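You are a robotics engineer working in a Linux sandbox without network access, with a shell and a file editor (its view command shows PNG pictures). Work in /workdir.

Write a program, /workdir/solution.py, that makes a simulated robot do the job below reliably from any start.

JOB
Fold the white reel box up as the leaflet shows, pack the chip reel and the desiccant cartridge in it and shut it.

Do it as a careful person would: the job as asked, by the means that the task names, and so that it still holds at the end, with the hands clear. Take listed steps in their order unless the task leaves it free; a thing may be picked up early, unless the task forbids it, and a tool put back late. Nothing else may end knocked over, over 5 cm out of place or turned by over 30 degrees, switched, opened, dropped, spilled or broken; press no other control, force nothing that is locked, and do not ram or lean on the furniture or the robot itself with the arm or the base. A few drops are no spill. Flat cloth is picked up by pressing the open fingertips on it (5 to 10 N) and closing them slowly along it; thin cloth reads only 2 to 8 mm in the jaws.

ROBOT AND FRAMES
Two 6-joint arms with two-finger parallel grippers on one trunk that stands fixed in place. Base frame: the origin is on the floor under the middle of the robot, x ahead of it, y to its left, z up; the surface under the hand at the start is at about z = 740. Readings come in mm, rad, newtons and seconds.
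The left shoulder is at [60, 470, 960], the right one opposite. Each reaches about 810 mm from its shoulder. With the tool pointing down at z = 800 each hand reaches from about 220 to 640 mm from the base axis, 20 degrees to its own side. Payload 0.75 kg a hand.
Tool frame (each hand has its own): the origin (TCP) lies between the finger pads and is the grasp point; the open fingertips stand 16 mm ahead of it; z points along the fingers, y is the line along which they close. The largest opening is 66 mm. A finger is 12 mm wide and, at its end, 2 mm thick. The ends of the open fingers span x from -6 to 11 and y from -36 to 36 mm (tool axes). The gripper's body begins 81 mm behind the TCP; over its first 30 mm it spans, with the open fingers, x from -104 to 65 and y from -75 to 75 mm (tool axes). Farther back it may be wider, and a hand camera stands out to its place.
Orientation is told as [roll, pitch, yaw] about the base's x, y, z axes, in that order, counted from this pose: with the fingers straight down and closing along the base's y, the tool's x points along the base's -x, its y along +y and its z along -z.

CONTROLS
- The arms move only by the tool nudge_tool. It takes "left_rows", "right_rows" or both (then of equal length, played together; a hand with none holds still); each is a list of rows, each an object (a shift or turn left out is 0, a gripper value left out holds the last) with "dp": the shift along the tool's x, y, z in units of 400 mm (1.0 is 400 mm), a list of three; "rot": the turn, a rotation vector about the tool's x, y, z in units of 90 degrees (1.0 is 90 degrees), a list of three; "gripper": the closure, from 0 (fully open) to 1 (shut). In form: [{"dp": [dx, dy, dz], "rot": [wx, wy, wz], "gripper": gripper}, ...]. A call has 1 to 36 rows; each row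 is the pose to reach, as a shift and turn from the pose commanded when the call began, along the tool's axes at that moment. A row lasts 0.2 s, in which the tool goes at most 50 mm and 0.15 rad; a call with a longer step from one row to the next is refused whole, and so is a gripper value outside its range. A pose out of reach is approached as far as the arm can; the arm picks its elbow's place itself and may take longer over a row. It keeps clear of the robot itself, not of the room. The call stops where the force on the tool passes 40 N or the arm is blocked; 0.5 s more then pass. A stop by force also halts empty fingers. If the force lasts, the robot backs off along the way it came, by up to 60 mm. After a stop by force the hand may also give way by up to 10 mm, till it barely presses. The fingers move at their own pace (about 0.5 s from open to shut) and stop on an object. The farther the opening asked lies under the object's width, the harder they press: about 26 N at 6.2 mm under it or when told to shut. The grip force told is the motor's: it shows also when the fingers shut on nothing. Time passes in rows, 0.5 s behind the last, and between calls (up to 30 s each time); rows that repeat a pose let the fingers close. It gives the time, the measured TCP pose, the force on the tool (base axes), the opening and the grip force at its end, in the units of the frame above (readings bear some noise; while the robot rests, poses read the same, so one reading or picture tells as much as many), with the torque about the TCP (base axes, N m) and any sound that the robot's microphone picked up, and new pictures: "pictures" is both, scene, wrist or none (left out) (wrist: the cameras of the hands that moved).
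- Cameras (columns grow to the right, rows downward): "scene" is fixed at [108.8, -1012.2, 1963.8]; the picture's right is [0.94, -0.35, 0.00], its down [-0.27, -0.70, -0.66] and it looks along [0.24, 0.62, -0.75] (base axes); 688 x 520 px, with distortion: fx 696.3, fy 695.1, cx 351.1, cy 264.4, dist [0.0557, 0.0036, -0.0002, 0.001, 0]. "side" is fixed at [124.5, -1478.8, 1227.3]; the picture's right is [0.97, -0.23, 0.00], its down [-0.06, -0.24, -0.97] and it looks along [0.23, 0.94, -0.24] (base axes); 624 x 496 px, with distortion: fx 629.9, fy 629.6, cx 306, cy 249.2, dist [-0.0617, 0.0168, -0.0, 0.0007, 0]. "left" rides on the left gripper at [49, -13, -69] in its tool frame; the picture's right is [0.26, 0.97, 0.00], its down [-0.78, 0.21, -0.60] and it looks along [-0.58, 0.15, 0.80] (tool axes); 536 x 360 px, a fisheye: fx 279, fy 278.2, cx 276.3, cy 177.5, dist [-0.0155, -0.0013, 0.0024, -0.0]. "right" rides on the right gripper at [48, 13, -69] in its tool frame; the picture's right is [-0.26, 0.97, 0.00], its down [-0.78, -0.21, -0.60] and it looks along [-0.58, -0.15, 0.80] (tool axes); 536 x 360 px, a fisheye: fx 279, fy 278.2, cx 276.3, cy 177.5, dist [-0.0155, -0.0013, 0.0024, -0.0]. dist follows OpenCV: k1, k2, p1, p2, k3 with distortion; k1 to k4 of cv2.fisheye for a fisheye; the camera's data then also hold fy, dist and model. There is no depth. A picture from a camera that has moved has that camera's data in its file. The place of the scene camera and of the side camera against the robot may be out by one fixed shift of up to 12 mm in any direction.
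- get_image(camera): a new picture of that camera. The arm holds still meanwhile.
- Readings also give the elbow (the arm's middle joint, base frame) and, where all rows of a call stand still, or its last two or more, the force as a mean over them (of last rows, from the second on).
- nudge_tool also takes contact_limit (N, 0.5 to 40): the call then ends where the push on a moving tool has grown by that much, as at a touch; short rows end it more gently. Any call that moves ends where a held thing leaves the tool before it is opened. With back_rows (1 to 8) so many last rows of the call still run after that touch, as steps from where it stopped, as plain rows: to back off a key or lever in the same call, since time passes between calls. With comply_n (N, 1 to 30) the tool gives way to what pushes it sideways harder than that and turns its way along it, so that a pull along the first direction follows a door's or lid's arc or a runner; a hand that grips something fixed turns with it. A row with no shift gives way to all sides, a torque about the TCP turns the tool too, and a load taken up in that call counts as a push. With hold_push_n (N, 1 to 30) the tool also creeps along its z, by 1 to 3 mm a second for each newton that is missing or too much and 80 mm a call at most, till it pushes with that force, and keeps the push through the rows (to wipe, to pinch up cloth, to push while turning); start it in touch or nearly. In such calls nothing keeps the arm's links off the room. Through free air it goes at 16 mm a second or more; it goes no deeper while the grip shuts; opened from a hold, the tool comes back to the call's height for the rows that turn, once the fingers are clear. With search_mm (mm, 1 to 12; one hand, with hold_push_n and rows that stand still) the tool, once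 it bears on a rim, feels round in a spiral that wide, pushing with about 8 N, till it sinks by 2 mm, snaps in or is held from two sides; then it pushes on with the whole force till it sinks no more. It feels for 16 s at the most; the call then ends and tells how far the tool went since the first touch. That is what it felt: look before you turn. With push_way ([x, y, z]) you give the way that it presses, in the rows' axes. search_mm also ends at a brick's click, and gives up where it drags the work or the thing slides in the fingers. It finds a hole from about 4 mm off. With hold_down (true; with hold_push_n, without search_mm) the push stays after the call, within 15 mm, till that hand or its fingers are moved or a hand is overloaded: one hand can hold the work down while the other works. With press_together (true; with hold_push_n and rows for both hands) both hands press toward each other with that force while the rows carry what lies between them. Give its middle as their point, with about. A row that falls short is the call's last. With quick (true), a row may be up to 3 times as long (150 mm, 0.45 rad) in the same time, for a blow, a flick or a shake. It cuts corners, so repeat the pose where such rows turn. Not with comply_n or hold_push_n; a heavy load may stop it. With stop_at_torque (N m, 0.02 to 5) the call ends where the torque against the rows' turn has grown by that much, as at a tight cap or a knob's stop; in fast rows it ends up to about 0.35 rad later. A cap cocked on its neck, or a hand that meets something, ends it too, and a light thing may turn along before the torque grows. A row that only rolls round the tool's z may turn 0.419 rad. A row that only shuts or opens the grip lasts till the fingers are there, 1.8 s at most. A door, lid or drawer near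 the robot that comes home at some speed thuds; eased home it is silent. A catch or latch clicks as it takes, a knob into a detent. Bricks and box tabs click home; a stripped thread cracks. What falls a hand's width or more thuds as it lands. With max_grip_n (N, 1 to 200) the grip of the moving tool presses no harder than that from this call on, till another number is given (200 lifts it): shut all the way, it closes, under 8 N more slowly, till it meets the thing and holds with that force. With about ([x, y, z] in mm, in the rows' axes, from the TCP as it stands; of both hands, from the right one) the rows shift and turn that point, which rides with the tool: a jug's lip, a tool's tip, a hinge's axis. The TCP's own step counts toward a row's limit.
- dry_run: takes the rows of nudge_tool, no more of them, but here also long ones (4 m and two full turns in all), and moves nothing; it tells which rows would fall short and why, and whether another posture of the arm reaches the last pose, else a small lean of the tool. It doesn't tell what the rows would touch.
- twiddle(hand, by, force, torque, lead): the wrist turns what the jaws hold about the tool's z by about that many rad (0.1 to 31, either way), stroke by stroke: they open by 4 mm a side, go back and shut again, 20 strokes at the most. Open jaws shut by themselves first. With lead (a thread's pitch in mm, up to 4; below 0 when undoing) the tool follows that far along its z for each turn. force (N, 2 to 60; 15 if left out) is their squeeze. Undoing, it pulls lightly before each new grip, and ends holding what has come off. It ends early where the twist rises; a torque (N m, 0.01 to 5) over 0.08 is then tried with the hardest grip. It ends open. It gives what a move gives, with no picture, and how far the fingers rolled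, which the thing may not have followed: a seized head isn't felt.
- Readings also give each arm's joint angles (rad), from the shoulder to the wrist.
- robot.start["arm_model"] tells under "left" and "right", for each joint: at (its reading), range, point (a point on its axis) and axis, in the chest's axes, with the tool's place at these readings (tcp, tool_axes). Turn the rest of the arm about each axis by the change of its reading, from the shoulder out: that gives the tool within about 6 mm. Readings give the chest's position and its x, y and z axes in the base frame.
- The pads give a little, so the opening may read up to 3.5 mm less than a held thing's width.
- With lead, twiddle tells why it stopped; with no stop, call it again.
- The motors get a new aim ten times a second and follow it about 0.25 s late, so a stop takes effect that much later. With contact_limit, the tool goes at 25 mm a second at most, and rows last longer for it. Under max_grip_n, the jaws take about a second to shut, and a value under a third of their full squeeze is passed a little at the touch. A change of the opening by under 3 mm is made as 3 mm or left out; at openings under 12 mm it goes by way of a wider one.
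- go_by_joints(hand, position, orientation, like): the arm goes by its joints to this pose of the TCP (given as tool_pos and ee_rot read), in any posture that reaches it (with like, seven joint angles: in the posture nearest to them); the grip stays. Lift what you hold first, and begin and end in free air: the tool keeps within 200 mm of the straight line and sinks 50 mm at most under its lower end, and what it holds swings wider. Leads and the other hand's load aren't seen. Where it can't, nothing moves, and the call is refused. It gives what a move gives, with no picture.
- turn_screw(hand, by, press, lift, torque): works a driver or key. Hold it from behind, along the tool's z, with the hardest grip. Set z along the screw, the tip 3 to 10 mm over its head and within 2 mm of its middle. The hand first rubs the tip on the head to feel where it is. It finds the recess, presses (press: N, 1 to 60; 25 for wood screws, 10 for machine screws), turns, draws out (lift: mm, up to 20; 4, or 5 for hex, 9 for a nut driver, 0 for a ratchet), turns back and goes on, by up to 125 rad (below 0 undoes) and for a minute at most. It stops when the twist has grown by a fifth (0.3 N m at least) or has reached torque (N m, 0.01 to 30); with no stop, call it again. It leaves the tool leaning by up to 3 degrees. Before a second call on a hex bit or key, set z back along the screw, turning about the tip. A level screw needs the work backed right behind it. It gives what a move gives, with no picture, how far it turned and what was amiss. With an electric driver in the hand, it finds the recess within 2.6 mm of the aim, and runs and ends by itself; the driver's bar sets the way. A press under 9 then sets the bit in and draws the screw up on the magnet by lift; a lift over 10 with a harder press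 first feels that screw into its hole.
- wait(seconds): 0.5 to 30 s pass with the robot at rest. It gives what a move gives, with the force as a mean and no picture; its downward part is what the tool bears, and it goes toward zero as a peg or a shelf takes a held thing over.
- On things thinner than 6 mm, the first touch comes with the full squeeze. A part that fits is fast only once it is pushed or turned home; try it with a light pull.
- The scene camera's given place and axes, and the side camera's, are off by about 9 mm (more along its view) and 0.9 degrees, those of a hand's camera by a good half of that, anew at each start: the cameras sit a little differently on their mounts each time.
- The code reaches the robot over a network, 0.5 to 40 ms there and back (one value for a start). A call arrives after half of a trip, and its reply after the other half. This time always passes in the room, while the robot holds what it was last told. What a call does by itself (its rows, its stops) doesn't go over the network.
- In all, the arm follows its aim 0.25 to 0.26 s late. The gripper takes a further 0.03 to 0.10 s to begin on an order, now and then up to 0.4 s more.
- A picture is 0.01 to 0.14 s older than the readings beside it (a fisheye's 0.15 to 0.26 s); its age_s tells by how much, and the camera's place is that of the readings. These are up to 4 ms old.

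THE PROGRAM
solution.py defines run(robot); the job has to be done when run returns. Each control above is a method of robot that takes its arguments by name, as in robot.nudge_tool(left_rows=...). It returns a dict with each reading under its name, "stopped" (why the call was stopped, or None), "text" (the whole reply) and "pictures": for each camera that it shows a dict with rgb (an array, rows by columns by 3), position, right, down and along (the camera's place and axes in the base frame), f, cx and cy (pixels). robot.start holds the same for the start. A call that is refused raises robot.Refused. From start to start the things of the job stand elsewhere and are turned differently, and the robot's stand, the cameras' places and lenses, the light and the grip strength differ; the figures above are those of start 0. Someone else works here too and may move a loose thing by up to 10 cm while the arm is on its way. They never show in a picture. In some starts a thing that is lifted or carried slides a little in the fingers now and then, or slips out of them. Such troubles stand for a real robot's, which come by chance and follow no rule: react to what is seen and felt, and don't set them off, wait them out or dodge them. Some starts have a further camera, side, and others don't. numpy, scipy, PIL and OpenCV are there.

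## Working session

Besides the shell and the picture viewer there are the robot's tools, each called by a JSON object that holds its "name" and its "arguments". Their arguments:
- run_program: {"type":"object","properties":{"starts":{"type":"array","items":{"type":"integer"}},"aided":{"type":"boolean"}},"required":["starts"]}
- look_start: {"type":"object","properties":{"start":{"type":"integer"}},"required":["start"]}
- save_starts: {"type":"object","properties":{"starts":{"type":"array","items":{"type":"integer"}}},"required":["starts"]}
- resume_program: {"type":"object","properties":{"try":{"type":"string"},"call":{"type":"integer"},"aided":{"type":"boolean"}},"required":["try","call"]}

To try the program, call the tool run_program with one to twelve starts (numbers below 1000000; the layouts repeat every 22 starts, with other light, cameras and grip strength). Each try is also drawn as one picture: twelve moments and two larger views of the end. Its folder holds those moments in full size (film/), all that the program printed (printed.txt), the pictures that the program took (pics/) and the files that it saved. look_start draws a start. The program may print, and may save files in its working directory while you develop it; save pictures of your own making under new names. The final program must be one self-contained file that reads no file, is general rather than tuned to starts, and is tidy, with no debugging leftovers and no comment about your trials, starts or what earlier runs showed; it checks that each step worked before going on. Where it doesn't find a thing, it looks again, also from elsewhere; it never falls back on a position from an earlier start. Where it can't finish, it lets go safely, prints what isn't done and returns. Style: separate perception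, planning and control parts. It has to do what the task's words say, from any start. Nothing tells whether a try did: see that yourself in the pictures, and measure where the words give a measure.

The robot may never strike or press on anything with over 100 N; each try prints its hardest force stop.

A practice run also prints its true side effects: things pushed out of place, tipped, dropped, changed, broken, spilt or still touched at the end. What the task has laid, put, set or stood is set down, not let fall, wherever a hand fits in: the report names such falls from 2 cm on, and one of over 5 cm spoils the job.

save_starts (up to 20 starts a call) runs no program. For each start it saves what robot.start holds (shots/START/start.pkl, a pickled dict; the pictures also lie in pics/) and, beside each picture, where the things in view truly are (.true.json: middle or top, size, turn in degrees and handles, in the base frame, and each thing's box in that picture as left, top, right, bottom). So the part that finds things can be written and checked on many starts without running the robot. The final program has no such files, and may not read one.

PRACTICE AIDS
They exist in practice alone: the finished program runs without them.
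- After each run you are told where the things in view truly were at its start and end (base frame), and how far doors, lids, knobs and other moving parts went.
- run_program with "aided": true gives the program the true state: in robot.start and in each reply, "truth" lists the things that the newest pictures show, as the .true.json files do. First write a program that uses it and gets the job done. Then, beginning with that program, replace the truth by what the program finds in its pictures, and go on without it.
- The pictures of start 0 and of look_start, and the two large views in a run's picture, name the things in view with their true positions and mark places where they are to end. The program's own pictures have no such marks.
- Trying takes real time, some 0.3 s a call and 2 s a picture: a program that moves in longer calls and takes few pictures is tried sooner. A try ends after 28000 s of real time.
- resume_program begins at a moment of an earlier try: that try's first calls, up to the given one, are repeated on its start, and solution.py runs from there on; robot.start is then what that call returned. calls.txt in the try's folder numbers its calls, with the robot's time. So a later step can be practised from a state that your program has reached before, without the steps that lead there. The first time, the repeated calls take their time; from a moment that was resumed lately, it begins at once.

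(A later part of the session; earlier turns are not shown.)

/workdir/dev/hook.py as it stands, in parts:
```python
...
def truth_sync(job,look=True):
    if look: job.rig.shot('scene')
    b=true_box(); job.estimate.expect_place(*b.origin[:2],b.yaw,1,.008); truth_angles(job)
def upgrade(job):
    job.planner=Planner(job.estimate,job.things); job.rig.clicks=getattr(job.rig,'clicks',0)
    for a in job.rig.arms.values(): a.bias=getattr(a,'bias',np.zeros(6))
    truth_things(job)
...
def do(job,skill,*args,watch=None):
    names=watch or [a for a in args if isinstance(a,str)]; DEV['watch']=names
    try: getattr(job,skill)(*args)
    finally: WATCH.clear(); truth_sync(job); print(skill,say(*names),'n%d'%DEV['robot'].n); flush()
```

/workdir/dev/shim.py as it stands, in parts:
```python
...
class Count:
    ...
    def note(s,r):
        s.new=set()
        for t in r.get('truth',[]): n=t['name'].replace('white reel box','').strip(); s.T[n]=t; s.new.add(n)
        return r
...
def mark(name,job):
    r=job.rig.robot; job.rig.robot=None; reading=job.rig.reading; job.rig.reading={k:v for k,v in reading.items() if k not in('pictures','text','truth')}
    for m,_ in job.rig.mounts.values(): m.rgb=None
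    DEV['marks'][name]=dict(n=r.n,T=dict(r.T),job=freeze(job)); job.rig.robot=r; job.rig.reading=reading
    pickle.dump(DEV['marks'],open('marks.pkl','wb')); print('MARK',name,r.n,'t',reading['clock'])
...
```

```bash
cd /workdir; cat src/e_plan2.py src/e_plan3.py; cat dev/hook.py dev/x1.py dev/pre.py dev/shim.py dev/an11.py dev/an13.py dev/mk
```

```text
# ======================================================================================================
# Planning: the paths of the folds. A path is a list of stages, each a list of aims; it starts in free air.
# ======================================================================================================

NO_FORCE = np.zeros(3)


@dataclass
class Crease:
    """A place on the crease of a panel whose parent lies on the table."""
    hinge: np.ndarray
    out: np.ndarray
    length: float

    @classmethod
    def of(cls, box, name, along):
        _, point, out, outline = PANELS[name]
        point = vec(*point) + along * vec(*out)[::-1] ** 2
        return cls(box.at(*point, CARD / 2), box.way(*out), ((outline - point) @ out).max())

    def at(self, radius, degrees, behind=0.):
        """A point in the plane of the panel when it is folded so far, or some way behind that plane."""
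        return self.hinge + self.radial(degrees) * radius - self.normal(degrees) * behind

    def radial(self, degrees):
        c, s = polar(1, degrees)
        return self.out * c + EZ * s

    def normal(self, degrees):
        return self.radial(degrees + 90)

    def angle(self, point, behind=0.):
        """How far the panel is folded when a point lies some way behind it."""
        x, z = (point - self.hinge) @ self.out, (point - self.hinge)[2]
        return np.degrees(np.arctan2(z, x) % (2 * np.pi) + np.arcsin(min(behind / np.hypot(x, z), 1)))

    def hand(self, finger, lean, swing):
        """A pad facing the panel's edge, leaning under it and swung along it; also the finger's lower corner."""
        R = turn(np.cross(EZ, self.out), lean) @ turn(self.out, swing) @ hand_axes(-EZ, finger * self.out)
        corner = -1 if R[2, 0] > 0 else 1
        toe = np.degrees(np.arcsin(corner * R[:, 0] @ self.out)) + 5
        return turn(EZ, toe * np.sign(np.cross(self.out, corner * R[:, 0])[2])) @ R, fingertip(finger, corner=corner)


def crease_moment(degrees, rest=0.):
    """About what it takes to hold a long crease at an angle, in N mm."""
    return np.interp(degrees, (18, 60, 125, 165), (140, 200, 310, 520)) * np.clip((degrees - rest) / (18 + rest / 2), 0, 1)


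def roll_path(box, name, along, finger, swing, lean=12., top=34., push=6.5):
    """Lift the blank by the edge of a side, so that it bends at the crease of the opposite, pinned one."""
    crease = Crease.of(box, name, along)
    axis = Crease(crease.hinge - 2 * SIDE_U * crease.out, crease.out, 2 * SIDE_U + crease.length)
    edge = Aim(crease.at(crease.length, 0) - CARD / 2 * EZ, *crease.hand(finger, lean, swing), force=-push * crease.out, pace=4)
    beside = edge.shifted(5 * crease.out, force=NO_FORCE)

    def lifted(degrees, pace):
        force = axis.normal(degrees) * min(1, .4 + degrees / 30) - axis.radial(degrees) * (push + min(degrees / 10, 2))
        return edge.but(point=axis.at(axis.length - degrees / 14, degrees, CARD / 2), force=force, pace=pace)

    hover = beside.shifted(30 * EZ, pace=30)
    return [[hover], [beside.shifted(6 * EZ, pace=30), beside.but(force=-3 * EZ)], [edge],
            [lifted(1, 1.5), lifted(3, 3), *(lifted(a, 8) for a in np.linspace(8, top, 5))],
            [*(lifted(a, 14).but(force=-3 * crease.out) for a in np.linspace(top, 2, 5)[1:]), beside.shifted(8 * (crease.out + EZ), pace=8), hover]]


def tilt_path(box, name, along, finger, swing, pinned, top, share):
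    """Take an upright wall and tip the box about the crease of a pinned panel; the hand turns by a share of that."""
    crease, (axis, centre) = Crease.of(box, name, along), box.hinges[pinned]
    R = turn(crease.out, swing) @ hand_axes(-EZ, finger * crease.out)
    grip = Aim(crease.at(crease.length - 15, 90) - 3.2 * crease.out * (name == 'front'), R, vec(TIP_X, 0, 2), 40, pace=20)
    knee = crease.hinge if share == 1 else box.at(0, (WALL_V + LID_V) / 2, CARD / 2)

    def tipped(degrees):
        held = turn(axis, -degrees * share)
        return grip.but(point=centre + turn(axis, -degrees) @ (knee - centre) + held @ (grip.point - knee),
                        R=held @ R, gap=0, pace=16)

    up = [tipped(a) for a in np.linspace(0, top, 5)]
    return [[grip.shifted(50 * EZ, gap=OPEN)], [grip, up[0].but(hold=3)], up[1:],
            [*up[-2::-1], grip.but(hold=2), grip.shifted(50 * EZ, gap=OPEN)]]


def fold_path(box, name, along, finger, swing, final, lean=12.):
    """Put a pad under the raised edge of a panel, and push the panel up and over."""
    crease, rest = Crease.of(box, name, along), max(box.angles[name], 7.)
    R, tip = crease.hand(finger, lean, swing)
    slope, radius = 90 - lean - 4.5, crease.length - 11

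    def pushed(degrees):
        moment = crease_moment(degrees, rest)
        if degrees >= slope:
            return Aim(crease.at(radius, degrees, 2), R, tip, force=crease.normal(degrees) * moment / radius, pace=7)
        edge, down = crease.at(crease.length, degrees, CARD / 2), -crease.radial(slope)
        point = edge + down * min(np.interp(degrees, (10, 45), (9, 12)), (edge[2] - TABLE - 1) / -down[2])
        preload = 4 * np.cos(np.radians(degrees)) * crease.radial(degrees)
        return Aim(point, R, tip, force=crease.normal(degrees) * moment / crease.length - preload, pace=6)

    first = pushed(rest).but(pace=4)
    beside = first.shifted(10 * crease.out, force=NO_FORCE)
    hover = beside.shifted(EZ * (crease.at(crease.length, rest)[2] + 25 - beside.point[2]), pace=30)
    marks = [rest, *(a for a in (95, 135) if rest + 10 < a < final - 10), final]
    strokes = [[pushed(a) for a in np.linspace(low, high, 2 + int((high - low) / 14))[1:]] for low, high in zip(marks, marks[1:])]
    back = [pushed(a).but(force=NO_FORCE, pace=14) for a in np.linspace(final, final - 85, 5)[1:]]
    return [[hover], [beside.shifted(6 * EZ, pace=30), beside, first], *strokes, [*back, back[-1].shifted(50 * EZ, pace=25)]]


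def ear_path(box, name, heading, lean, roll, final=155.):
    """Sweep an ear round its crease with the shut fingers."""
    side, (_, v), (_, out), outline = PANELS[name]
    R, u = box.R @ attitude(heading, lean, roll), np.sign(outline[0][0]) * (SIDE_U + 47)

    def behind(degrees, distance, wall=90.):
        along, inward = turn(EZ, degrees)[:2, :2] @ vec(37, -distance)
        return box.folded({side: wall}).at(u, v + out * along, CARD / 2 + inward, side)

    def pushed(degrees):
        way = unit(behind(degrees + 1, 0) - behind(degrees, 0))
        return Aim(behind(degrees, 7.5), R, vec(TIP_X, 0, -1), gap=0, force=way * 1.4, pace=12)

    rest = min(box.angles[name], 80)
    beside = pushed(0).but(point=behind(rest, 24, box.angles[side]), force=NO_FORCE, pace=15)
    arc = [pushed(a) for a in np.linspace(rest + 15, final, 8)]
    back = [pushed(a).free() for a in np.linspace(final, 65, 4)[1:]]
    return [[beside.shifted(35 * EZ, gap=OPEN)], [beside.shifted(35 * EZ, hold=2), beside, *arc], [*back, back[-1].shifted(45 * EZ)]]


def front_shape(box, wall, bend):
    """The front with its wall at an angle and its two upper creases bent by so much on average."""
    inner = np.interp(bend, (0, 15, 55, 90), (0, 14, 20, 88))
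    return box.folded({'front': wall, 'top': 2 * bend - inner, 'inner': inner})


def curl_path(box, finger, swing, lean=12.):
    """Put a pad under the raised edge of the front, and raise it till the wall stands and its top bends."""
    out, edge = box.way(0, -1), box.at(0, -221, 0, 'inner')
    R, tip = Crease.of(box, 'front', 0).hand(finger, lean, swing)
    first = Aim(edge - min(edge[2] - TABLE - 3, 10) * EZ, R, tip, pace=5)
    beside = first.shifted(10 * out)

    def raised(wall, bend, under, force):
        return Aim(front_shape(box, wall, bend).at(0, -221, 1, 'inner') - under * EZ, R, tip, force=-force * out, pace=6)

    def curled(wall, bend, force):
        shape = front_shape(box, wall, bend)
        return Aim(shape.at(0, -207, 0, 'inner'), R, tip, force=force * shape.frames['inner'][0][:, 2], pace=7)

    curl = [first.but(force=-3 * out), raised(20, 4, 10, 3), raised(33, 7, 11, 3), raised(46, 8, 12, 2.5),
            curled(66, 9, 2), curled(88, 10, 2.4), curled(91, 25, 4), curled(91, 45, 5)]
    back = [aim.but(force=NO_FORCE, pace=15) for aim in curl[-2:2:-1]]
    return [[beside.shifted(35 * EZ, pace=30)], [beside.but(pace=15), *curl], [*back, back[-1].shifted(60 * EZ, pace=25)]]


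def tuck_path(box, finger, swing, lean=25.):
    """Push the raised inner wall over the ears with one finger, and pinch the double wall until its tabs are home."""
    inward, across = box.way(0, 1), box.way(1, 0)

    def curled(wall, bend, degrees, gap, force):
        shape, R = front_shape(box, wall, bend), turn(across, degrees) @ turn(inward, swing) @ hand_axes(-EZ, finger * inward)
        return Aim(shape.at(0, -207, -1, 'inner'), R, fingertip(finger, gap), gap, force * shape.frames['inner'][0][:, 2], 7)

    over = [curled(wall, bend, lean, 54, force) for wall, bend, force in ((70, 20, 1), (88, 26, 3), (91, 38, 4.5), (90, 48, 5))]
    beside = over[0].but(point=box.at(0, -221, 0, 'inner') - 14 * inward - 10 * EZ, force=NO_FORCE, pace=20)
    pinch = []
    for bend in np.linspace(53, 88, 9):
        degrees = np.interp(bend, (56, 84), (lean, 0))
        aim = curled(90, bend, degrees, 0, 0)
        gap = max((box.local(aim.point)[1] + WALL_V + CARD / 2) / np.cos(np.radians(degrees)), 12)
        pinch.append(aim.but(tip=fingertip(finger, gap), gap=gap, force=2 * inward - 5 * EZ * np.sin(np.radians(2 * bend))))
    shut = pinch[-1].by(fingertip()).but(gap=0, force=NO_FORCE, hold=4)
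    return [[beside.shifted(30 * EZ, pace=30)], [beside, *over], pinch[:3], pinch[3:6], [*pinch[6:], shut],
            [shut.but(gap=30, hold=2), shut.shifted(60 * EZ, gap=30, pace=20)]]


def press_path(point, R, force, gap=OPEN):
    """Hover over a point, and press on it with both fingertips, or with the lower one if they are not level."""
    if abs(R[2, 1]) < .05:
        touch = Aim(point, R, fingertip(corner=-1 if R[2, 0] > 0 else 1), gap)
    else:
        touch = Aim(point, R, fingertip(-np.sign(R[2, 1]), OPEN + 3))
    return [[touch.shifted(35 * EZ)], [touch.shifted(6 * EZ), touch.but(force=-force * EZ, pace=4)]]


# ======================================================================================================
# Planning: which hand does a step, how, and where the other hand holds the box down
# ======================================================================================================

@dataclass
class Way:
    """One way to do a step: its path for a box, where the box may be pinned (u, v), how much it is liked,
    the pinning hand's opening, and the panel and angle about which it tips the box."""
    path: partial
    pins: list
    liking: float = 0.
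    pin_gap: float = OPEN
    tips: tuple = None

    def outline(self, box):
        """A few aims that stand for the whole path."""
        aims = sum(self.path(box), [])
        return aims[::max(len(aims) // 8, 1)] + aims[-1:]

    def __getitem__(self, key):
        return self.path.keywords[key]


@dataclass
class Plan:
    ease: float
    hand: str = None
    way: Way = None
    pin: list = None


FINGER_CHOICES, SWINGS = (1, -1), (0, -12, 12, -24, 24)


def sign_of(name):
    return -1 if name.endswith('-') else 1


def roll_ways(name):
    """Ways to give a side a first bend, by lifting the blank at the opposite edge."""
    s = sign_of(name)
    return [Way(partial(roll_path, name=sided('side', -s), along=along, finger=finger, swing=swing),
                [(s * 137, np.clip(along + shift, -70, 70)) for shift in (0, -40, 40)], -abs(swing) / 100, tips=(name, 36))
            for along, finger, swing in product((-85, -40, 0, 40, 85), FINGER_CHOICES, SWINGS)]


def tilt_ways(name):
    """Ways to give a panel a first bend, by tipping the box about its crease."""
    s, kind = sign_of(name), name.rstrip('+-')
    walls, alongs, pins, top, share, gap = {
        'side': ([sided('side', -s)], (-70, 0, 70), [(s * 137, v) for v in (0, -60, 60)], 45, 1, OPEN),
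        'front': (['side+', 'side-'], (20, 60), [(u, -138) for u in (0, -50, 50)], 42, 1, 20),
        'wing': ([sided('side', -s)], (-20, 60), [(s * 128, v) for v in (270, 240, 310)], 45, 1, 30),
        'flap': (['front'], (-50, 0, 50), [(u, 402) for u in (0, -50, 50)], 45, .5, 30)}[kind]
    return [Way(partial(tilt_path, name=wall, along=along, finger=finger, swing=swing, pinned=name, top=top, share=share),
                pins, -abs(swing) / 200, gap, (name, top))
            for wall, along, finger, swing in product(walls, alongs, FINGER_CHOICES, (0, -15, 15, -30, 30))]


def fold_ways(name, final):
    s, kind = sign_of(name), name.rstrip('+-')
    places = {'side': [(v, [(-s * u, np.clip(v, -65, 65)) for u in (20, 60)]) for v in (-85, -40, 0, 40, 85)],
              'wing': [(v, [(-s * u, max(v - back, 200)) for back in (0, 50) for u in (0, 50)]) for v in (230, 280, 330)],
              'flap': [(u, [(u, v) for v in (280, 250, 225)]) for u in (-55, 0, 55)]}[kind]
    return [Way(partial(fold_path, name=name, along=along, finger=finger, swing=swing, final=final, lean=lean),
                pins, -abs(swing) / 100 + (lean - 14) / 40)
            for (along, pins), finger, swing, lean in product(places, FINGER_CHOICES, SWINGS, (8, 14))]


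def ear_ways(name):
    stands = [(0, 0)] + list(product(range(0, 360, 45), (15, 28)))
    return [Way(partial(ear_path, name=name, heading=heading, lean=lean, roll=roll),
                [(0, -PANELS[name][2][1] * v) for v in (20, 55)], -lean / 100)
            for (heading, lean), roll in product(stands, (0, 90, 180, 270))]


def front_ways(path):
    return [Way(partial(path, finger=finger, swing=swing), [(u, v) for v in (40, 10) for u in (0, -40, 40)], -abs(swing) / 100)
            for finger, swing in product(FINGER_CHOICES, SWINGS)]


class Planner:
    """Chooses among the ways to do a step."""

    def __init__(self, estimate, things):
        self.estimate, self.things = estimate, things

    def room(self, hand, box=None, other_arm=None):
        return Room(self.estimate.kinematics(hand), list(self.things.values()), panel_blocks(box) if box else (), other_arm)

    @staticmethod
    def stances(hand, point):
        """Attitudes for pressing on a point, and how much each is liked."""
        outward = np.degrees(np.arctan2(*(point - SHOULDER[hand])[1::-1]))
        return [(attitude(outward + swing, lean, roll), -abs(swing) / 500 - abs(lean - 15) / 200 - roll % 180 / 400)
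                for swing, lean, roll in product((0, -25, 25, -50, 50, -75, 75), (6, 16, 26, 36, 46), (0, 90, 180, 270))]

    def pin(self, room, points, force, gap):
        """The most comfortable way to press on one of some points (the first are liked best), and its ease."""
        options = [(press_path(point, R, force, gap), liking - .07 * rank)
                   for rank, point in enumerate(points) for R, liking in self.stances(room.hand, point)]
        eases = room.ease_of(*map(np.array, zip(*(stacked([path[0][0], path[1][1]]) for path, _ in options))))
        best = np.argmax(eases + np.array([liking for _, liking in options]))
        return eases[best], options[best][0]

    def plan(self, box, ways, force=15.):
        """The best of some ways, with a pin for the other hand."""
        rooms, outlines = {hand: self.room(hand, box) for hand in HANDS}, [way.outline(box) for way in ways]
        rated = [(rooms[hand].ease(aims), hand, way, aims) for way, aims in zip(ways, outlines) for hand in HANDS]
        best, merit = Plan(-np.inf), -np.inf
        for ease, hand, way, aims in sorted(rated, key=lambda r: -r[0] - r[2].liking)[:25]:
            if ease + way.liking > merit and ease > -.3:
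                room = self.room(other(hand), box, rooms[hand].swept(aims))
                room.blocks += tipped_blocks(box, *way.tips) if way.tips else []
                pin_ease, pin = self.pin(room, [box.at(u, v, CARD) for u, v in way.pins], force, way.pin_gap)
                ease = min(ease, 1.5 * pin_ease)
                if ease + way.liking > merit:
                    best, merit = Plan(ease, hand, way, pin), ease + way.liking
        if ways[0].tips:
            best.ease = min(best.ease, (self.room_for(tipped_points(box, *ways[0].tips)) - 3) / 15)
        return best

    def room_for(self, points):
        return np.min([block.distance(points).min(-1) for block in (PLATFORM, *self.things.values())], 0)

    def drag(self, box, site, force=8.):
        """Paths on which both hands, pressing on the card, slide the box to another site; and their ease."""
        boxes = [box.placed(*between) for between in np.linspace(box.site, site, 5)]
        spots = [(u, v) for u in (0, -45, 45) for v in (-45, 45, 210, 270, 330)]
        options = {}
        for hand in HANDS:
            room, options[hand] = self.room(hand, box), []
            for spot in spots:
                points = [between.at(*spot, CARD) for between in boxes]
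                stances = self.stances(hand, points[2])
                paths = [[press_path(point, R, force, 20)[1][1].but(pace=14) for point in points] for R, _ in stances]
                eases = np.minimum(self.room(hand).ease_of(*map(np.array, zip(*map(stacked, paths)))),
                                   room.ease_of(*map(np.array, zip(*(stacked(path[:1]) for path in paths)))))
                best = np.argmax(eases + np.array([liking for _, liking in stances]))
                options[hand].append((eases[best] + stances[best][1], vec(*spot), paths[best]))
        pairs = [(min(a[0], b[0], (np.linalg.norm(a[1] - b[1]) - 150) / 120), a[2], b[2]) for a, b in product(*options.values())]
        for ease, left, right in sorted(pairs, key=lambda pair: -pair[0])[:30]:
            if all(self.room('left', None, self.room('right').swept([b])).ease([a]) > .3 for a, b in zip(left, right)):
                return ease, {'left': left, 'right': right}
        return -np.inf, None


WATCH=[]; OUT=[]
def flush():
    if OUT: print('   '+' | '.join(OUT)); OUT.clear()
def truth_sync(job,look=True):
    if look: job.rig.shot('scene')
    b=true_box(); job.estimate.expect_place(*b.origin[:2],b.yaw,1,.008); truth_angles(job)
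def upgrade(job):
    job.planner=Planner(job.estimate,job.things); job.rig.clicks=getattr(job.rig,'clicks',0)
    for a in job.rig.arms.values(): a.bias=getattr(a,'bias',np.zeros(6))
    truth_things(job)
_move0=Rig.move
def _move(s,hand,*aims,**o):
    try: _move0(s,hand,*aims,**o)
    finally:
        if WATCH and hand==WATCH[0]:
            T=s.robot.T; R=s.estimate.box().R; t=T['']['tilt']
            OUT.append('(%.0f,%.0f,%.0f)'%tuple(-s.lag(hand)@R)+'/'.join('%.0f'%T[TN[n]]['now'] if TN[n] in s.robot.new else '?' for n in WATCH[1:])+(' t%d'%t if t else '')+(' g%.0f'%s.width(hand) if 3<s.width(hand)<64 else ''))
Rig.move=_move
_note0=Count.note
def _note(s,r):
    import re
    t=r.get('text','') if hasattr(r,'get') else ''
    for m in re.findall(r'[^.;\n]*(?:click|thud|crack|short|held thing)[^.;\n]*',t): OUT.append('<'+m.strip()[:90]+'>')
    return _note0(s,r)
Count.note=_note
_plan0=Planner.plan
def _plan(s,*a,**k):
    p=_plan0(s,*a,**k); OUT.append('%.2f %s %s'%(p.ease,p.hand,p.way and ' '.join('%s%s'%(k[0],v) for k,v in p.way.path.keywords.items() if k not in('pinned','top','share','final')))); WATCH[:]=[p.hand]+DEV.get('watch',[]); return p
Planner.plan=_plan
_end0=Worker.end
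def _end(s,hand): WATCH.clear(); _end0(s,hand)
Worker.end=_end
def _locate(s,hand):
    s.rig.shot(hand); e=s.box; truth_sync(s,False); d=e.local(s.box.origin)
    if np.abs(d).max()>2.5: OUT.append('pinshift %.0f,%.0f'%(d[0],d[1]))
Worker.locate=_locate
def do(job,skill,*args,watch=None):
    names=watch or [a for a in args if isinstance(a,str)]; DEV['watch']=names
    try: getattr(job,skill)(*args)
    finally: WATCH.clear(); truth_sync(job); print(skill,say(*names),'n%d'%DEV['robot'].n); flush()
def trial(robot,job):
    upgrade(job); truth_sync(job)
    do(job,'roll','side+',watch=['side+','side-']); do(job,'fold','side+',155,watch=['side+','front ear+']); mark('one',job)
    do(job,'tilt','side-',watch=['side-','side+']); do(job,'fold','side-',155,watch=['side-','front ear-']); mark('sides',job)
    for n in('front ear+','front ear-','back ear+','back ear-'): do(job,'sweep_ear',n,watch=[n,PANELS[n][0]])
    mark('ears',job); W=['front','top','inner','side+','side-']
    do(job,'tilt','front',watch=W); mark('tilted',job); do(job,'work_front',curl_path,watch=W); mark('curled',job)
    do(job,'work_front',tuck_path,watch=W+['front ear+','front ear-']); mark('tray',job)
def truth_things(job):
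    T=DEV['robot'].T
    if 'chip reel' in T:
        t=T['chip reel']; job.things['reel']=Block(vec(*t['centre'][:2],833),turn(EZ,t['yaw']),vec(92,35,95))
    t=T.get('box leaflet',dict(centre=[779,118,873],yaw=-95)); job.things['leaflet']=Block(vec(*t['centre']),turn(EZ,t['yaw']+90)@turn(EY,-54),vec(166,212,5))
def truth_angles(job,spread=1.):
    b=true_box()
    for k,v in b.angles.items():
        if TN[k] in DEV['robot'].new: job.estimate.expect_angle(k,v,spread if v else .1)
def setup(robot):
    job=Worker(robot); b=true_box(); job.estimate.expect_place(*b.origin[:2],b.yaw,1,.005); truth_things(job)
    for h in HANDS: job.rig.synchronise(h,20); job.rig.shot(h)
    for h in HANDS: job.go(h,job.rest_aim(h))
    for h,sg in(('left',1),('right',-1)):
        for u,v,z,az,lean,roll in((0,sg*60,150,-sg*50,10,sg*50),(-70,sg*80,80,-sg*90,15,0),(40,sg*80,70,-sg*60,35,90*sg),(-40,sg*40,70,-sg*60,30,-60*sg)):
            try: job.go(h,Aim(job.box.at(u,v,z),attitude(az,lean,roll),hold=1))
            except Failure as e: print(h,e); continue
            f=job.look(h); print(h[0],f and '%.2f'%f.share(),end=' ')
        job.go(h,job.rest_aim(h))
    print('est',job.estimate.x[28:30],np.degrees(job.estimate.x[30:31]),say()); mark('cal',job); return job
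import pickle, base64, traceback
np.set_printoptions(suppress=True, precision=1, linewidth=200)
class Count:
    def __init__(s,robot,n=0): s._r=robot; s.n=n; s.start=robot.start; s.Refused=robot.Refused; s.T={}; s.new=set(); s.note(robot.start)
    def note(s,r):
        s.new=set()
        for t in r.get('truth',[]): n=t['name'].replace('white reel box','').strip(); s.T[n]=t; s.new.add(n)
        return r
    def __getattr__(s,k):
        f=getattr(s._r,k)
        def call(**a):
            s.n+=1; return s.note(f(**a))
        return call
TN={'side+':'right side','side-':'left side','back ear+':'right back ear','back ear-':'left back ear','front ear+':'right front ear','front ear-':'left front ear','front':'front wall','top':'wall top','inner':'inner wall','back':'back wall','lid':'lid','wing+':'right lid wing','wing-':'left lid wing','flap':'lid flap'}
DEV=dict(marks={},shots=[],log=[])
def true_box():
    r=DEV['robot']; b=r.T['']; c=vec(*b['centre']); y=np.radians(b['yaw'])
    if 'lid' in r.new and 'back wall' in r.T:
        d=vec(*r.T['back wall' if abs(r.T['back wall']['now'])>2 else 'lid']['pivot'])-c; y2=np.arctan2(d[1],d[0])-np.pi/2
        if abs(wrap(y2-y))<0.012: y=y+wrap(y2-y)/2
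    return Box(c[0],c[1],y,{k:r.T[v]['now'] for k,v in TN.items() if v in r.T})
def say(*names):
    r=DEV['robot']; b=r.T.get('')
    if b is None: return ''
    return '[%d %d y%d%s '%(*b['centre'][:2],b['yaw'],' TILT%s z%d'%(b['tilt'],b['centre'][2]) if b['tilt'] else '')+' '.join('%s=%s%s'%(n,r.T[TN[n]]['now'] if TN[n] in r.T else '','' if TN[n] in r.new else '?') for n in names)+']'
def mark(name,job):
    r=job.rig.robot; job.rig.robot=None; reading=job.rig.reading; job.rig.reading={k:v for k,v in reading.items() if k not in('pictures','text','truth')}
    for m,_ in job.rig.mounts.values(): m.rgb=None
    DEV['marks'][name]=dict(n=r.n,T=dict(r.T),job=freeze(job)); job.rig.robot=r; job.rig.reading=reading
    pickle.dump(DEV['marks'],open('marks.pkl','wb')); print('MARK',name,r.n,'t',reading['clock'])
def freeze(o):
    if type(o).__name__ in globals() and hasattr(o,'__dict__') and type(o) is globals()[type(o).__name__]: return ('@obj',type(o).__name__,id(o),freeze(o.__dict__))
    if isinstance(o,dict): return {k:freeze(v) for k,v in o.items()}
    if isinstance(o,(list,tuple)): return type(o)(freeze(v) for v in o)
    return o.copy() if isinstance(o,np.ndarray) else o
def thaw(o,memo):
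    if isinstance(o,tuple) and len(o)==4 and isinstance(o[0],str) and o[0]=='@obj':
        if o[2] not in memo: memo[o[2]]=object.__new__(globals()[o[1]]); memo[o[2]].__dict__.update(thaw(o[3],memo))
        return memo[o[2]]
    if isinstance(o,dict): return {k:thaw(v,memo) for k,v in o.items()}
    if isinstance(o,(list,tuple)): return type(o)(thaw(v,memo) for v in o)
    return o
_play0=Rig._play
def _play(s,commands,options):
    _play0(s,commands,options)
    for h in commands:
        a=s.arms[h]; DEV['log'].append(dict(h=h,cmd=a.command.copy(),q=a.q.copy(),rub=a.rub.copy(),meas=s.joints(h),force=a.aim.force,z=a.aim.point[2],F=s.reading[h+'_ft_force'],M=s.reading[h+'_moment'],n=s.robot.n))
Rig._play=_play
_shot0=Rig.shot
def _shot(s,source,reading=None):
    sh=_shot0(s,source,reading); r=s.robot; cam=dict(sh.camera.__dict__); cam['rgb']=cv2.imencode('.png',cam['rgb'])[1]
    tb=true_box() if '' in r.T else None
    DEV['shots'].append(dict(n=r.n,source=source,cam=cam,q=sh.q,x=s.estimate.x.copy(),P=s.estimate.P.copy(),T={k:v for k,v in r.T.items()},new=set(r.new),true=tb and (tb.origin,tb.yaw,tb.angles))); return sh
Rig.shot=_shot
def run(robot):
    st=pickle.loads(base64.b64decode(STATE)) if 'STATE' in globals() else None
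    r=DEV['robot']=Count(robot,st['n'] if st else 0); job=None
    if st:
        r.T={**st['T'],**r.T}; job=thaw(st['job'],{}); job.rig.robot=r; job.rig.reading=robot.start
    try: trial(r,job)
    except Exception: print(' < '.join('%s:%d'%(f.name,f.lineno) for f in traceback.extract_tb(__import__('sys').exc_info()[2])[:0:-1] if f.name[0]!='_'),traceback.format_exc().splitlines()[-1][:200])
    pickle.dump((DEV['shots'],DEV['log']),open('rec.pkl','wb'))
exec(open('/workdir/dev/lib.py').read())
np.set_printoptions(precision=3)
S,L=pickle.load(open(f'/workdir/runs/{sys.argv[1]}/rec.pkl','rb'))
for l in L:
    if l['h']==sys.argv[2] and int(sys.argv[3])<=l['n']<=int(sys.argv[4]): print(l['n'],'cmd',l['cmd'],'meas-q',(1000*(l['meas']-l['q'])).round().astype(int),'dp',(Posture(l['h'],l['meas']).p-Posture(l['h'],l['q']).p).round(1),'F',l['F'],'M',l['M'])
exec(open('/workdir/dev/lib.py').read())
for run in sys.argv[1:]:
    S,L=pickle.load(open(f'/workdir/runs/{run}/rec.pkl','rb'))
    for l in L:
        if l['force'][2]<-7 and l['z']<745:
            q=l['meas']; P=Posture(l['h'],q); sag,slack=sag_and_slack(q); tau=(l['cmd']+sag-q)*STIFFNESS; ax,o=P.joint_lines(); J=np.c_[P.jacobian(P.p),ax]
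            W=np.linalg.solve(J,tau); f=lambda t:np.linalg.solve(J,t)[:3]
            print(run[:3],l['n'],l['h'][0],'d%.0f'%np.linalg.norm((P.p-P.shoulder)[:2]),'q',q[1:5].round(2).tolist(),'ff',l['force'].round(),'read',l['F'],'%.0f'%np.linalg.norm(l['F']),'model',-W[:3].round(),'rub',l['rub'][:3],'%.0f %.0f'%tuple(np.linalg.norm(f(np.eye(6)[i]*slack*STIFFNESS)) for i in(1,2)))
#!/bin/bash
# usage: mk TRIAL [RUN MARK] : builds solution.py from src + shim + trial
cd /workdir; : > /tmp/state.py
if [ -n "$2" ]; then python3 -c "
import pickle,base64
m=pickle.load(open('runs/$2/marks.pkl','rb'))['$3']; print('STATE=%r'%base64.b64encode(pickle.dumps(m)).decode(),file=open('/tmp/state.py','w')); print('call',m['n'])"; fi
cat src/[a-y]_*.py dev/shim.py /tmp/state.py $(for f in $1; do echo dev/$f.py; done) > solution.py; python3 -m py_compile solution.py
```

```bash
cd /workdir; cat runs/037_start17/printed.txt | cut -c1-900; cat runs/037_start17/calls.txt | head -60 | cut -c1-220; cat src/e_plan.py
```

```text
roll [411 60 y-21 side+=8.1? side-=1.0] n38
   0.80 left nside- a0 f1 s-12 | (-1,-1,1)-0/-0 | (7,1,1)-0/-0 | (0,-0,-1)-0/-0 | (-1,-2,1)31/10 t32 | (2,-1,1)2/1 t2
fold [368 81 y-28 side+=24.5? front ear+=0.8] n50
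   0.71 right nside+ a-85 f1 s24 l14 | <short by 5> | (1,-8,-5)51/1 | (5,-6,-1)50/1 | (4,-10,-14)46/1 | (5,-0,-0)24/1
MARK one 50 t 103.6
tilt [368 81 y-28 side-=-0.0 side+=24.5?] n62
   0.76 right nside+ a-70 f-1 s15 | (0,1,-2)-0/24 | (-3,0,-2)-0/24 | (1,-1,-0)-0/24
fold [368 81 y-28 side-=-0.0 front ear-=-0.1?] n73
   0.36 left nside- a40 f1 s-12 l8 | <short by 12> | (-61,2,-22)0/-0 | (0,0,0)-0/-0 | (2,-2,5)-0/-0
MARK sides 73 t 160.9
sweep_ear [364 81 y-30 front ear+=51.7 side+=24.1?] n84
   0.89 right nfront ear+ h0 l0 r180 | (5,0,0)52/24 | (0,2,1)52/24
sweep_ear [364 81 y-30 front ear-=-0.1? side-=0.0] n85
   -inf None None
begin:1435 < sweep_ear:1519 < do:1653 < trial:1659 <run_path>.Unreachable: no way to reach the box with both hands
1 0.8 s go_by_joints
2 0.8 s get_image
3 1.7 s go_by_joints
4 1.7 s get_image
5 3.3 s nudge_tool
6 6.0 s nudge_tool
7 9.0 s nudge_tool
8 9.0 s get_image
9 10.5 s nudge_tool
10 10.5 s get_image
11 13.3 s nudge_tool
12 13.3 s get_image
13 18.4 s nudge_tool
14 18.4 s get_image
15 21.2 s nudge_tool
16 24.4 s nudge_tool
17 24.4 s get_image
18 25.9 s nudge_tool
19 25.9 s get_image
20 28.8 s nudge_tool
21 28.8 s get_image
22 34.0 s nudge_tool
23 34.0 s get_image
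24 37.5 s nudge_tool
25 37.5 s get_image
26 42.5 s nudge_tool
27 46.2 s nudge_tool
28 48.0 s nudge_tool
29 48.1 s get_image
30 49.2 s nudge_tool
31 50.1 s nudge_tool
32 50.9 s nudge_tool
33 56.7 s nudge_tool
34 60.2 s nudge_tool
35 61.5 s nudge_tool
36 65.0 s nudge_tool
37 69.8 s nudge_tool
38 69.8 s get_image
39 75.5 s nudge_tool
40 80.5 s nudge_tool
41 81.6 s nudge_tool
42 81.6 s get_image
43 86.2 s nudge_tool
44 87.9 s nudge_tool
45 89.2 s nudge_tool
46 91.9 s nudge_tool
47 93.2 s nudge_tool
48 98.6 s nudge_tool
49 103.6 s nudge_tool
50 103.6 s get_image
51 109.7 s nudge_tool
52 110.5 s go_by_joints
53 113.8 s nudge_tool
54 115.3 s nudge_tool
55 115.3 s get_image
56 117.9 s nudge_tool
57 120.8 s nudge_tool
58 125.3 s nudge_tool
59 126.4 s nudge_tool
60 132.2 s nudge_tool
# ======================================================================================================
# Planning: paths of a hand and the room around it
# ======================================================================================================

@dataclass(frozen=True)
class Aim:
    """Where a point of the hand (tip, in tool axes) is to be, how the hand stands, and how hard it pushes."""
    point: np.ndarray
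    R: np.ndarray
    tip: np.ndarray = field(default_factory=fingertip)
    gap: float = OPEN
    force: np.ndarray = field(default_factory=lambda: np.zeros(3))
    pace: float = 30.
    hold: int = 0

    @property
    def tcp(self):
        return self.point - self.R @ self.tip

    def but(self, **changes):
        return replace(self, **{'hold': 0, **changes})

    def shifted(self, shift, **changes):
        return self.but(point=self.point + shift, **changes)

    def by(self, tip):
        """The same pose, told by another point of the hand."""
        return self.but(point=self.tcp + self.R @ tip, tip=tip)

    def free(self):
        return self.but(force=np.zeros(3), pace=30.)


def rows_between(start, aims, turn_pace=.11):
    """One aim for each row on the way through the given aims."""
    rows = []
    for end in aims:
        spin = rotvec(start.R.T @ end.R)
        count = int(np.ceil(max(1, np.linalg.norm(end.point - start.point) / end.pace, np.linalg.norm(spin) / turn_pace,
                                np.linalg.norm(end.force - start.force) / 4) - 1e-6))
        for share in np.arange(1, count + 1) / count:
            mix = {key: getattr(start, key) * (1 - share) + getattr(end, key) * share for key in ('point', 'tip', 'force')}
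            rows.append(Aim(R=start.R @ rot(spin * share), gap=end.gap, **mix))
        rows += rows[-1:] * end.hold
        start = end
    return rows


def attitude(heading, lean, roll=0.):
    """Fingers leaning from straight down toward a heading; at no roll the jaws close level, the camera underneath."""
    return turn(EZ, heading) @ turn(EY, -lean) @ HAND_DOWN @ turn(EZ, roll)


@dataclass
class Block:
    centre: np.ndarray
    R: np.ndarray
    half: np.ndarray

    def distance(self, points):
        beyond = abs((points - self.centre) @ self.R) - self.half
        return np.linalg.norm(np.maximum(beyond, 0), axis=-1) + np.minimum(beyond.max(-1), 0)


def panel_blocks(box):
    blocks = []
    for name in NAMES:
        low, high = np.min(PANELS[name][3], 0), np.max(PANELS[name][3], 0)
        blocks.append(Block(box.at(*(low + high) / 2, CARD / 2, name), box.frames[name][0], vec(*(high - low) / 2, CARD / 2)))
    return blocks


def tipped_blocks(box, pinned, degrees):
    """The panels that rise when the box is tipped about the crease of a pinned one."""
    axis, centre = box.hinges[pinned]
    R = turn(axis, -degrees)
    return [Block(centre + R @ (block.centre - centre), R @ block.R, block.half)
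            for block, stays in zip(panel_blocks(box), CARRIES[:, HINGES.index(pinned)]) if not stays]


def outline_points(box):
    """Points all round the edges of the panels, and the panel of each."""
    flat = [(*(vec(*a) + (vec(*b) - a) * share), CARD / 2, k) for k, name in enumerate(NAMES)
            for a, b in zip(PANELS[name][3], np.roll(PANELS[name][3], -1, 0)) for share in (0, .5)]
    flat = np.array(flat)
    return box.place(flat[:, :3], flat[:, 3].astype(int)), flat[:, 3].astype(int)


def tipped_points(box, pinned, degrees):
    """Points of the card all along its way when the box is tipped."""
    (axis, centre), (points, panels) = box.hinges[pinned], outline_points(box)
    points = points[~CARRIES[panels, HINGES.index(pinned)]] - centre
    return np.vstack([centre + points @ turn(axis, -angle).T for angle in np.linspace(6, degrees, 6)])


PLATFORM = Block(vec(-135, 0, 808), np.eye(3), vec(300, 900, 27))
MAST = Block(vec(-60, 0, 1200), np.eye(3), vec(60, 60, 400))

# Balls that cover a hand, in tool axes: x, y, z, radius. Those of the fingers count y from the pad.
FINGER_BALLS = np.array([(3.5, 2, 11, 5), (3, 5, 1, 8), (2, 9, -12, 12), (0, 13, -30, 17), (-3, 17, -52, 24), (-3, 18, -74, 26)], float)
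BODY_BALLS = np.array([(0, -56, -98, 22), (0, 56, -98, 22), (0, -22, -102, 28), (0, 22, -102, 28), (49, 0, -76, 25),
                       (-80, 0, -112, 32), (-48, 0, -126, 28), (0, 0, -135, 40), (0, 0, -170, 36), (0, 0, -200, 36)], float)
FINGERS = 2 * len(FINGER_BALLS)


def arm_balls(kinematics, q, gap):
    """Centres and radii of balls that cover an arm, fingers first, for each set of joints."""
    posture = Posture(kinematics.hand, q + kinematics.offsets)
    balls = np.vstack([FINGER_BALLS, FINGER_BALLS * vec(1, -1, 1, 1), BODY_BALLS])
    spread = np.outer(np.sign(balls[:, 1]) * (np.arange(len(balls)) < FINGERS), EY)
    hand = (balls[:, :3] + spread * np.asarray(gap)[..., None, None] / 2) @ np.swapaxes(posture.R, -1, -2)
    links = np.concatenate([np.linspace(posture.wrist, posture.elbow, 8, axis=-2)[..., 1:, :],
                            np.linspace(posture.elbow, posture.shoulder, 6, axis=-2)[..., 1:-1, :]], -2)
    centres = np.concatenate([hand + posture.p[..., None, :], links], -2) @ kinematics.tilt.T + kinematics.shift
    return centres, np.r_[balls[:, 3], np.full(links.shape[-2], 38.)]


def stacked(aims):
    return np.array([aim.tcp for aim in aims]), np.array([aim.R for aim in aims]), np.array([aim.gap for aim in aims])


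class Room:
    """What one arm has to keep clear of: blocks, the work, and balls that cover the other arm."""

    def __init__(self, kinematics, blocks, work=(), other_arm=None):
        self.hand, self.kinematics, self.other_arm = kinematics.hand, kinematics, other_arm
        self.blocks, self.work = [PLATFORM, MAST, *blocks], list(work)

    def swept(self, aims):
        """Balls that cover the arm at all of these aims."""
        p, R, gap = stacked(aims)
        centres, radii = arm_balls(self.kinematics, self.kinematics.joints(p, R)[0], gap)
        return centres.reshape(-1, 3), np.tile(radii, len(aims))

    def clearance(self, q, gap, touching=False):
        """The least distance to anything; touching fingers may meet the table and the work."""
        centres, radii = arm_balls(self.kinematics, q, gap)
        near = np.min([centres[..., 2] - TABLE] + [block.distance(centres) for block in self.work], 0)
        if touching:
            near[..., :FINGERS] = np.inf
        near = np.min([near] + [block.distance(centres) for block in self.blocks], 0)
        if self.other_arm:
            others, other_radii = self.other_arm
            squares = (centres ** 2).sum(-1)[..., None] + (others ** 2).sum(-1) - 2 * centres @ others.T
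            near = np.minimum(near, (np.sqrt(abs(squares)) - other_radii).min(-1))
        return (near - radii).min(-1)

    def ease_of(self, p, R, gap):
        """How comfortably the arm follows paths (along the last axis): over 0 where it can, 1 with room to spare."""
        q, margin = self.kinematics.joints(p, R)
        ease = np.minimum((margin - .04) / .25, (q[..., 4] - .4) / .35).min(-1)
        ease = np.where(abs(np.diff(q, axis=-2)).max((-1, -2), initial=0) > 1.5, -1, ease)
        fair = ease > -.3
        clearance = self.clearance(q[fair], np.broadcast_to(gap, margin.shape)[fair], touching=True)
        ease[fair] = np.minimum(ease[fair], (clearance.min(-1) - 4) / 28)
        return np.minimum(ease, 1)

    def ease(self, aims):
        return self.ease_of(*(part[None] for part in stacked(aims)))[0]

    def _passes(self, postures, gap, spare):
        """Whether the way keeps its distance; near its ends it need keep no more than they do."""
        steps = np.linalg.norm(np.diff(Posture(self.hand, postures).p, axis=0), axis=1)
        gone, clearance = np.r_[0, np.cumsum(steps)], self.clearance(postures, gap)
        by_ends = np.minimum(clearance[0] + .25 * gone, clearance[-1] + .25 * (gone[-1] - gone)) - 3
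        return (clearance >= np.minimum(spare, by_ends)).all()

    def _steps(self, corners):
        postures = [corners[0]]
        for a, b in zip(corners, corners[1:]):
            fine = Posture(self.hand, np.linspace(a, b, 7))
            length = max(np.linalg.norm(np.diff(fine.p, axis=0), axis=1).max() / 38,
                         np.linalg.norm(rotvec(np.swapaxes(fine.R[1:], 1, 2) @ fine.R[:-1]), axis=1).max() / .125)
            postures += list(np.linspace(a, b, int(np.ceil(6 * length)) + 1)[1:])
        return np.array(postures)

    def _raised(self, q, height):
        """A posture with the hand higher, drawn in as far as the arm needs."""
        p, R = self.kinematics.pose(q)
        inward = unit((SHOULDER[self.hand] - p) * vec(1, 1, 0))
        for share in (0, .3, .6, 1):
            raised, margin = self.kinematics.joints(p + height * (EZ + share * inward), R)
            if margin > 0 and abs(raised - q).max() < 1.5:
                return raised
        return q

    def _corners(self, start, goal):
        yield [start, goal]
        for height in (40, 80, 130, 190, 260):
            yield [start, self._raised((start + goal) / 2, height), goal]
            yield [start, self._raised(start, height), self._raised(goal, height), goal]
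        rng = np.random.default_rng(0)
        for _ in range(150):
            a, b = self._raised(start, rng.uniform(30, 220)), self._raised(goal, rng.uniform(30, 220))
            middle = (a + b) / 2 + rng.normal(size=6) * vec(.35, .35, .3, .3, .3, .7)
            if joint_margin(middle) > 0:
                yield [start, a, middle, b, goal]

    def way(self, start, goal, gap, spare=25.):
        """Joint angles, row by row, on a clear way between two postures."""
        for room in (spare, spare / 2):
            for corners in self._corners(start, goal):
                postures = self._steps(corners)
                if self._passes(postures, gap, room):
                    return list(postures[1:])
        raise Unreachable(f'no clear way for the {self.hand} hand')
```

```bash
cd /workdir; python3 dev/an11.py 037_start17 right 36 50; python3 dev/an11.py 037_start17 left 36 50; python3 dev/an13.py 037_start17; ls runs/037_start17 runs/037_start17/film; cat dev/lib.py
```

```text
37 cmd [ 0.427 -0.33   1.86   0.039  1.437 -0.002] meas-q [-1  3  1  0 -7 -4] dp [ 1.5  0.5 -1. ] F [6.1, 2.6, 2.3] M [0.18, -0.23, -0.02]
40 cmd [0.57  0.921 1.024 0.561 1.028 2.303] meas-q [-3 -2  3 -2 -2 -9] dp [ 1.4 -1.9  0.2] F [-8.8, -6.1, 3.2] M [-0.19, 0.14, 0.18]
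43 cmd [0.7   0.763 1.276 0.606 0.926 2.331] meas-q [-12   4   7   5  21   5] dp [-1.6 -7.1 -4.3] F [17.0, 5.9, -6.7] M [-0.24, 0.14, 0.16]
44 cmd [0.752 0.755 1.358 0.616 0.846 2.331] meas-q [-13  -3   6  -2  10  -8] dp [ 2.5 -6.8 -0.6] F [16.6, 4.4, -1.3] M [-0.21, 0.01, 0.2]
45 cmd [0.768 0.808 1.382 0.623 0.801 2.327] meas-q [-12  20   5 -10   3   6] dp [  1.   -9.4 -13.5] F [8.2, -2.4, 4.7] M [-0.13, 0.19, 0.19]
46 cmd [0.632 0.714 1.176 0.543 1.025 2.381] meas-q [ -8   7 -11   2   5  -9] dp [ 4.2 -2.  -0.4] F [0.6, 1.6, -5.1] M [0.16, -0.17, -0.15]
49 cmd [ 0.427 -0.33   1.86   0.039  1.437 -0.003] meas-q [-1  1  5 -1 -6  6] dp [ 0.6 -0.3 -1.8] F [5.7, 3.9, 1.5] M [0.19, -0.24, -0.01]
36 cmd [-0.482 -0.348  1.886  0.046  1.367 -0.061] meas-q [-4  3 -7  2  5 -3] dp [ 0.3 -1.   1. ] F [6.1, -4.0, 2.9] M [-0.07, -0.31, -0.02]
39 cmd [-1.144  0.687  1.459  0.353  0.789  1.949] meas-q [ 0 -3  5 -3 -4 -2] dp [-0.6  0.3  0.4] F [-3.4, 8.0, 3.3] M [0.19, 0.14, 0.12]
41 cmd [-1.133  0.786  1.485  0.368  0.723  1.916] meas-q [ 0 -3  4 -7  7  4] dp [-1.5  2.3 -0.3] F [0.8, -2.0, 10.9] M [0.23, 0.16, 0.13]
47 cmd [-1.144  0.656  1.459  0.351  0.797  1.949] meas-q [ -7 -25 -13  -7   7   8] dp [-0.9 -8.4 16.5] F [0.2, -0.6, -4.6] M [-0.26, -0.17, -0.12]
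48 cmd [-0.482 -0.348  1.886  0.046  1.367 -0.062] meas-q [  5  -8 -14 -14   4  18] dp [ 0.2 -1.4  7.1] F [5.8, -4.5, 2.3] M [-0.07, -0.28, -0.02]
037 28 r d657 q [1.01, 1.02, 0.57, 0.65] ff [ -3.   1. -15.] read [-1.2, -3.0, 21.0] 21 model [-30. -30.  28.] rub [ 1.  1. -1.] 21 13
037 41 l d527 q [0.76, 1.48, 0.37, 0.73] ff [  3.  -1. -15.] read [0.8, -2.0, 10.9] 11 model [-9. 15. 27.] rub [-0.8  1.   0.2] 15 9
037 54 l d374 q [0.46, 2.1, -0.71, 0.63] ff [  0.   0. -12.] read [0.9, 3.9, 26.3] 27 model [-7. 11. 27.] rub [-0.8  1.   0.7] 13 6
037 65 r d667 q [1.09, 0.91, 0.56, 0.68] ff [ -3.   1. -15.] read [-8.9, -13.5, 23.6] 29 model [ -6. -12.  27.] rub [ 1.  1. -1.] 23 15
037 77 l d487 q [0.74, 1.58, -0.56, 0.82] ff [  0.   0. -10.] read [-2.7, 3.6, 9.3] 10 model [-26.  23.  23.] rub [-0.8  1.  -1. ] 14 8
runs/037_start17:
calls.txt
film
film.png
marks.pkl
pics
printed.txt
rec.pkl
solution.py

runs/037_start17/film:
00_34s.png
01_42s.png
02_65s.png
03_76s.png
04_88s.png
05_104s.png
06_118s.png
07_135s.png
08_152s.png
09_161s.png
10_188s.png
11_189s.png
import pickle,json,time,sys,glob,os
for f in sorted(glob.glob('/workdir/src/[a-y]_*.py')): exec(compile(open(f).read(),f,'exec'))
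np.set_printoptions(precision=1,suppress=True,linewidth=200)
def load_start(s):
    d=pickle.load(open(f'/workdir/shots/{s}/start.pkl','rb')); T={}
    for c in d['pictures']:
        for t in json.load(open(f'/workdir/shots/{s}/pics/000_{c}.true.json'))['things']: T[t['name']]=t
    return d,T
def overlay(est,shot,scale=1.5,x=None):
    cam,_=est.camera(shot,x); e=Edges(est.box(x),cam); off,found,cov=e.measure(cam,shot.tones,3); im=cv2.resize(cam.rgb[...,::-1],None,fx=scale,fy=scale)
    for p,o,f,c in zip(e.uv,off,found,cov): cv2.circle(im,tuple(int(v) for v in (p+.5)*scale),1+int(scale>1.6),(128,128,128) if c else (0,200,0) if f and abs(o)<1.5 else (0,0,255) if f else (255,0,255),-1)
    return im
def sheet(ims,cols,name='a'):
    H=max(i.shape[0] for i in ims); W=max(i.shape[1] for i in ims); S=np.zeros((H*-(-len(ims)//cols),W*cols,3),np.uint8)
    for k,i in enumerate(ims): S[k//cols*H:k//cols*H+i.shape[0],k%cols*W:k%cols*W+i.shape[1]]=i
    cv2.imwrite(f'/workdir/v/{name}.png',S)
def load_rec(run):
    S,L=pickle.load(open(f'/workdir/runs/{run}/rec.pkl','rb')); out=[]
    for s in S:
        cam=object.__new__(Camera); cam.__dict__.update(s['cam']); cam.rgb=cv2.imdecode(s['cam']['rgb'],1)
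        est=Estimate(); est.x,est.P=s['x'].copy(),s['P'].copy(); s['est']=est; s['shot']=Shot(s['source'],cam,s['q']); out.append(s)
    return out
```

```bash
cd /workdir; python3 - <<'E'
s=open('dev/shim.py').read()
s=s.replace("""            s.n+=1; return s.note(f(**a))""","""            s.n+=1; r=f(**a); open('texts.txt','a').write('#%d %s %s\\n%s\\n'%(s.n,k,{x:len(v) if isinstance(v,list) else v for x,v in a.items()},r.get('text','')[:900])); return s.note(r)""")
open('dev/shim.py','w').write(s)
E
cat > dev/x1.py <<'E'
def trial(robot,job):
    upgrade(job); truth_sync(job)
    do(job,'roll','side+',watch=['side+','side-']); mark('rolled',job); do(job,'fold','side+',155,watch=['side+','front ear+']); mark('one',job)
E
dev/mk "pre hook x1" 025_start17 cal
```

```text
call 24
```

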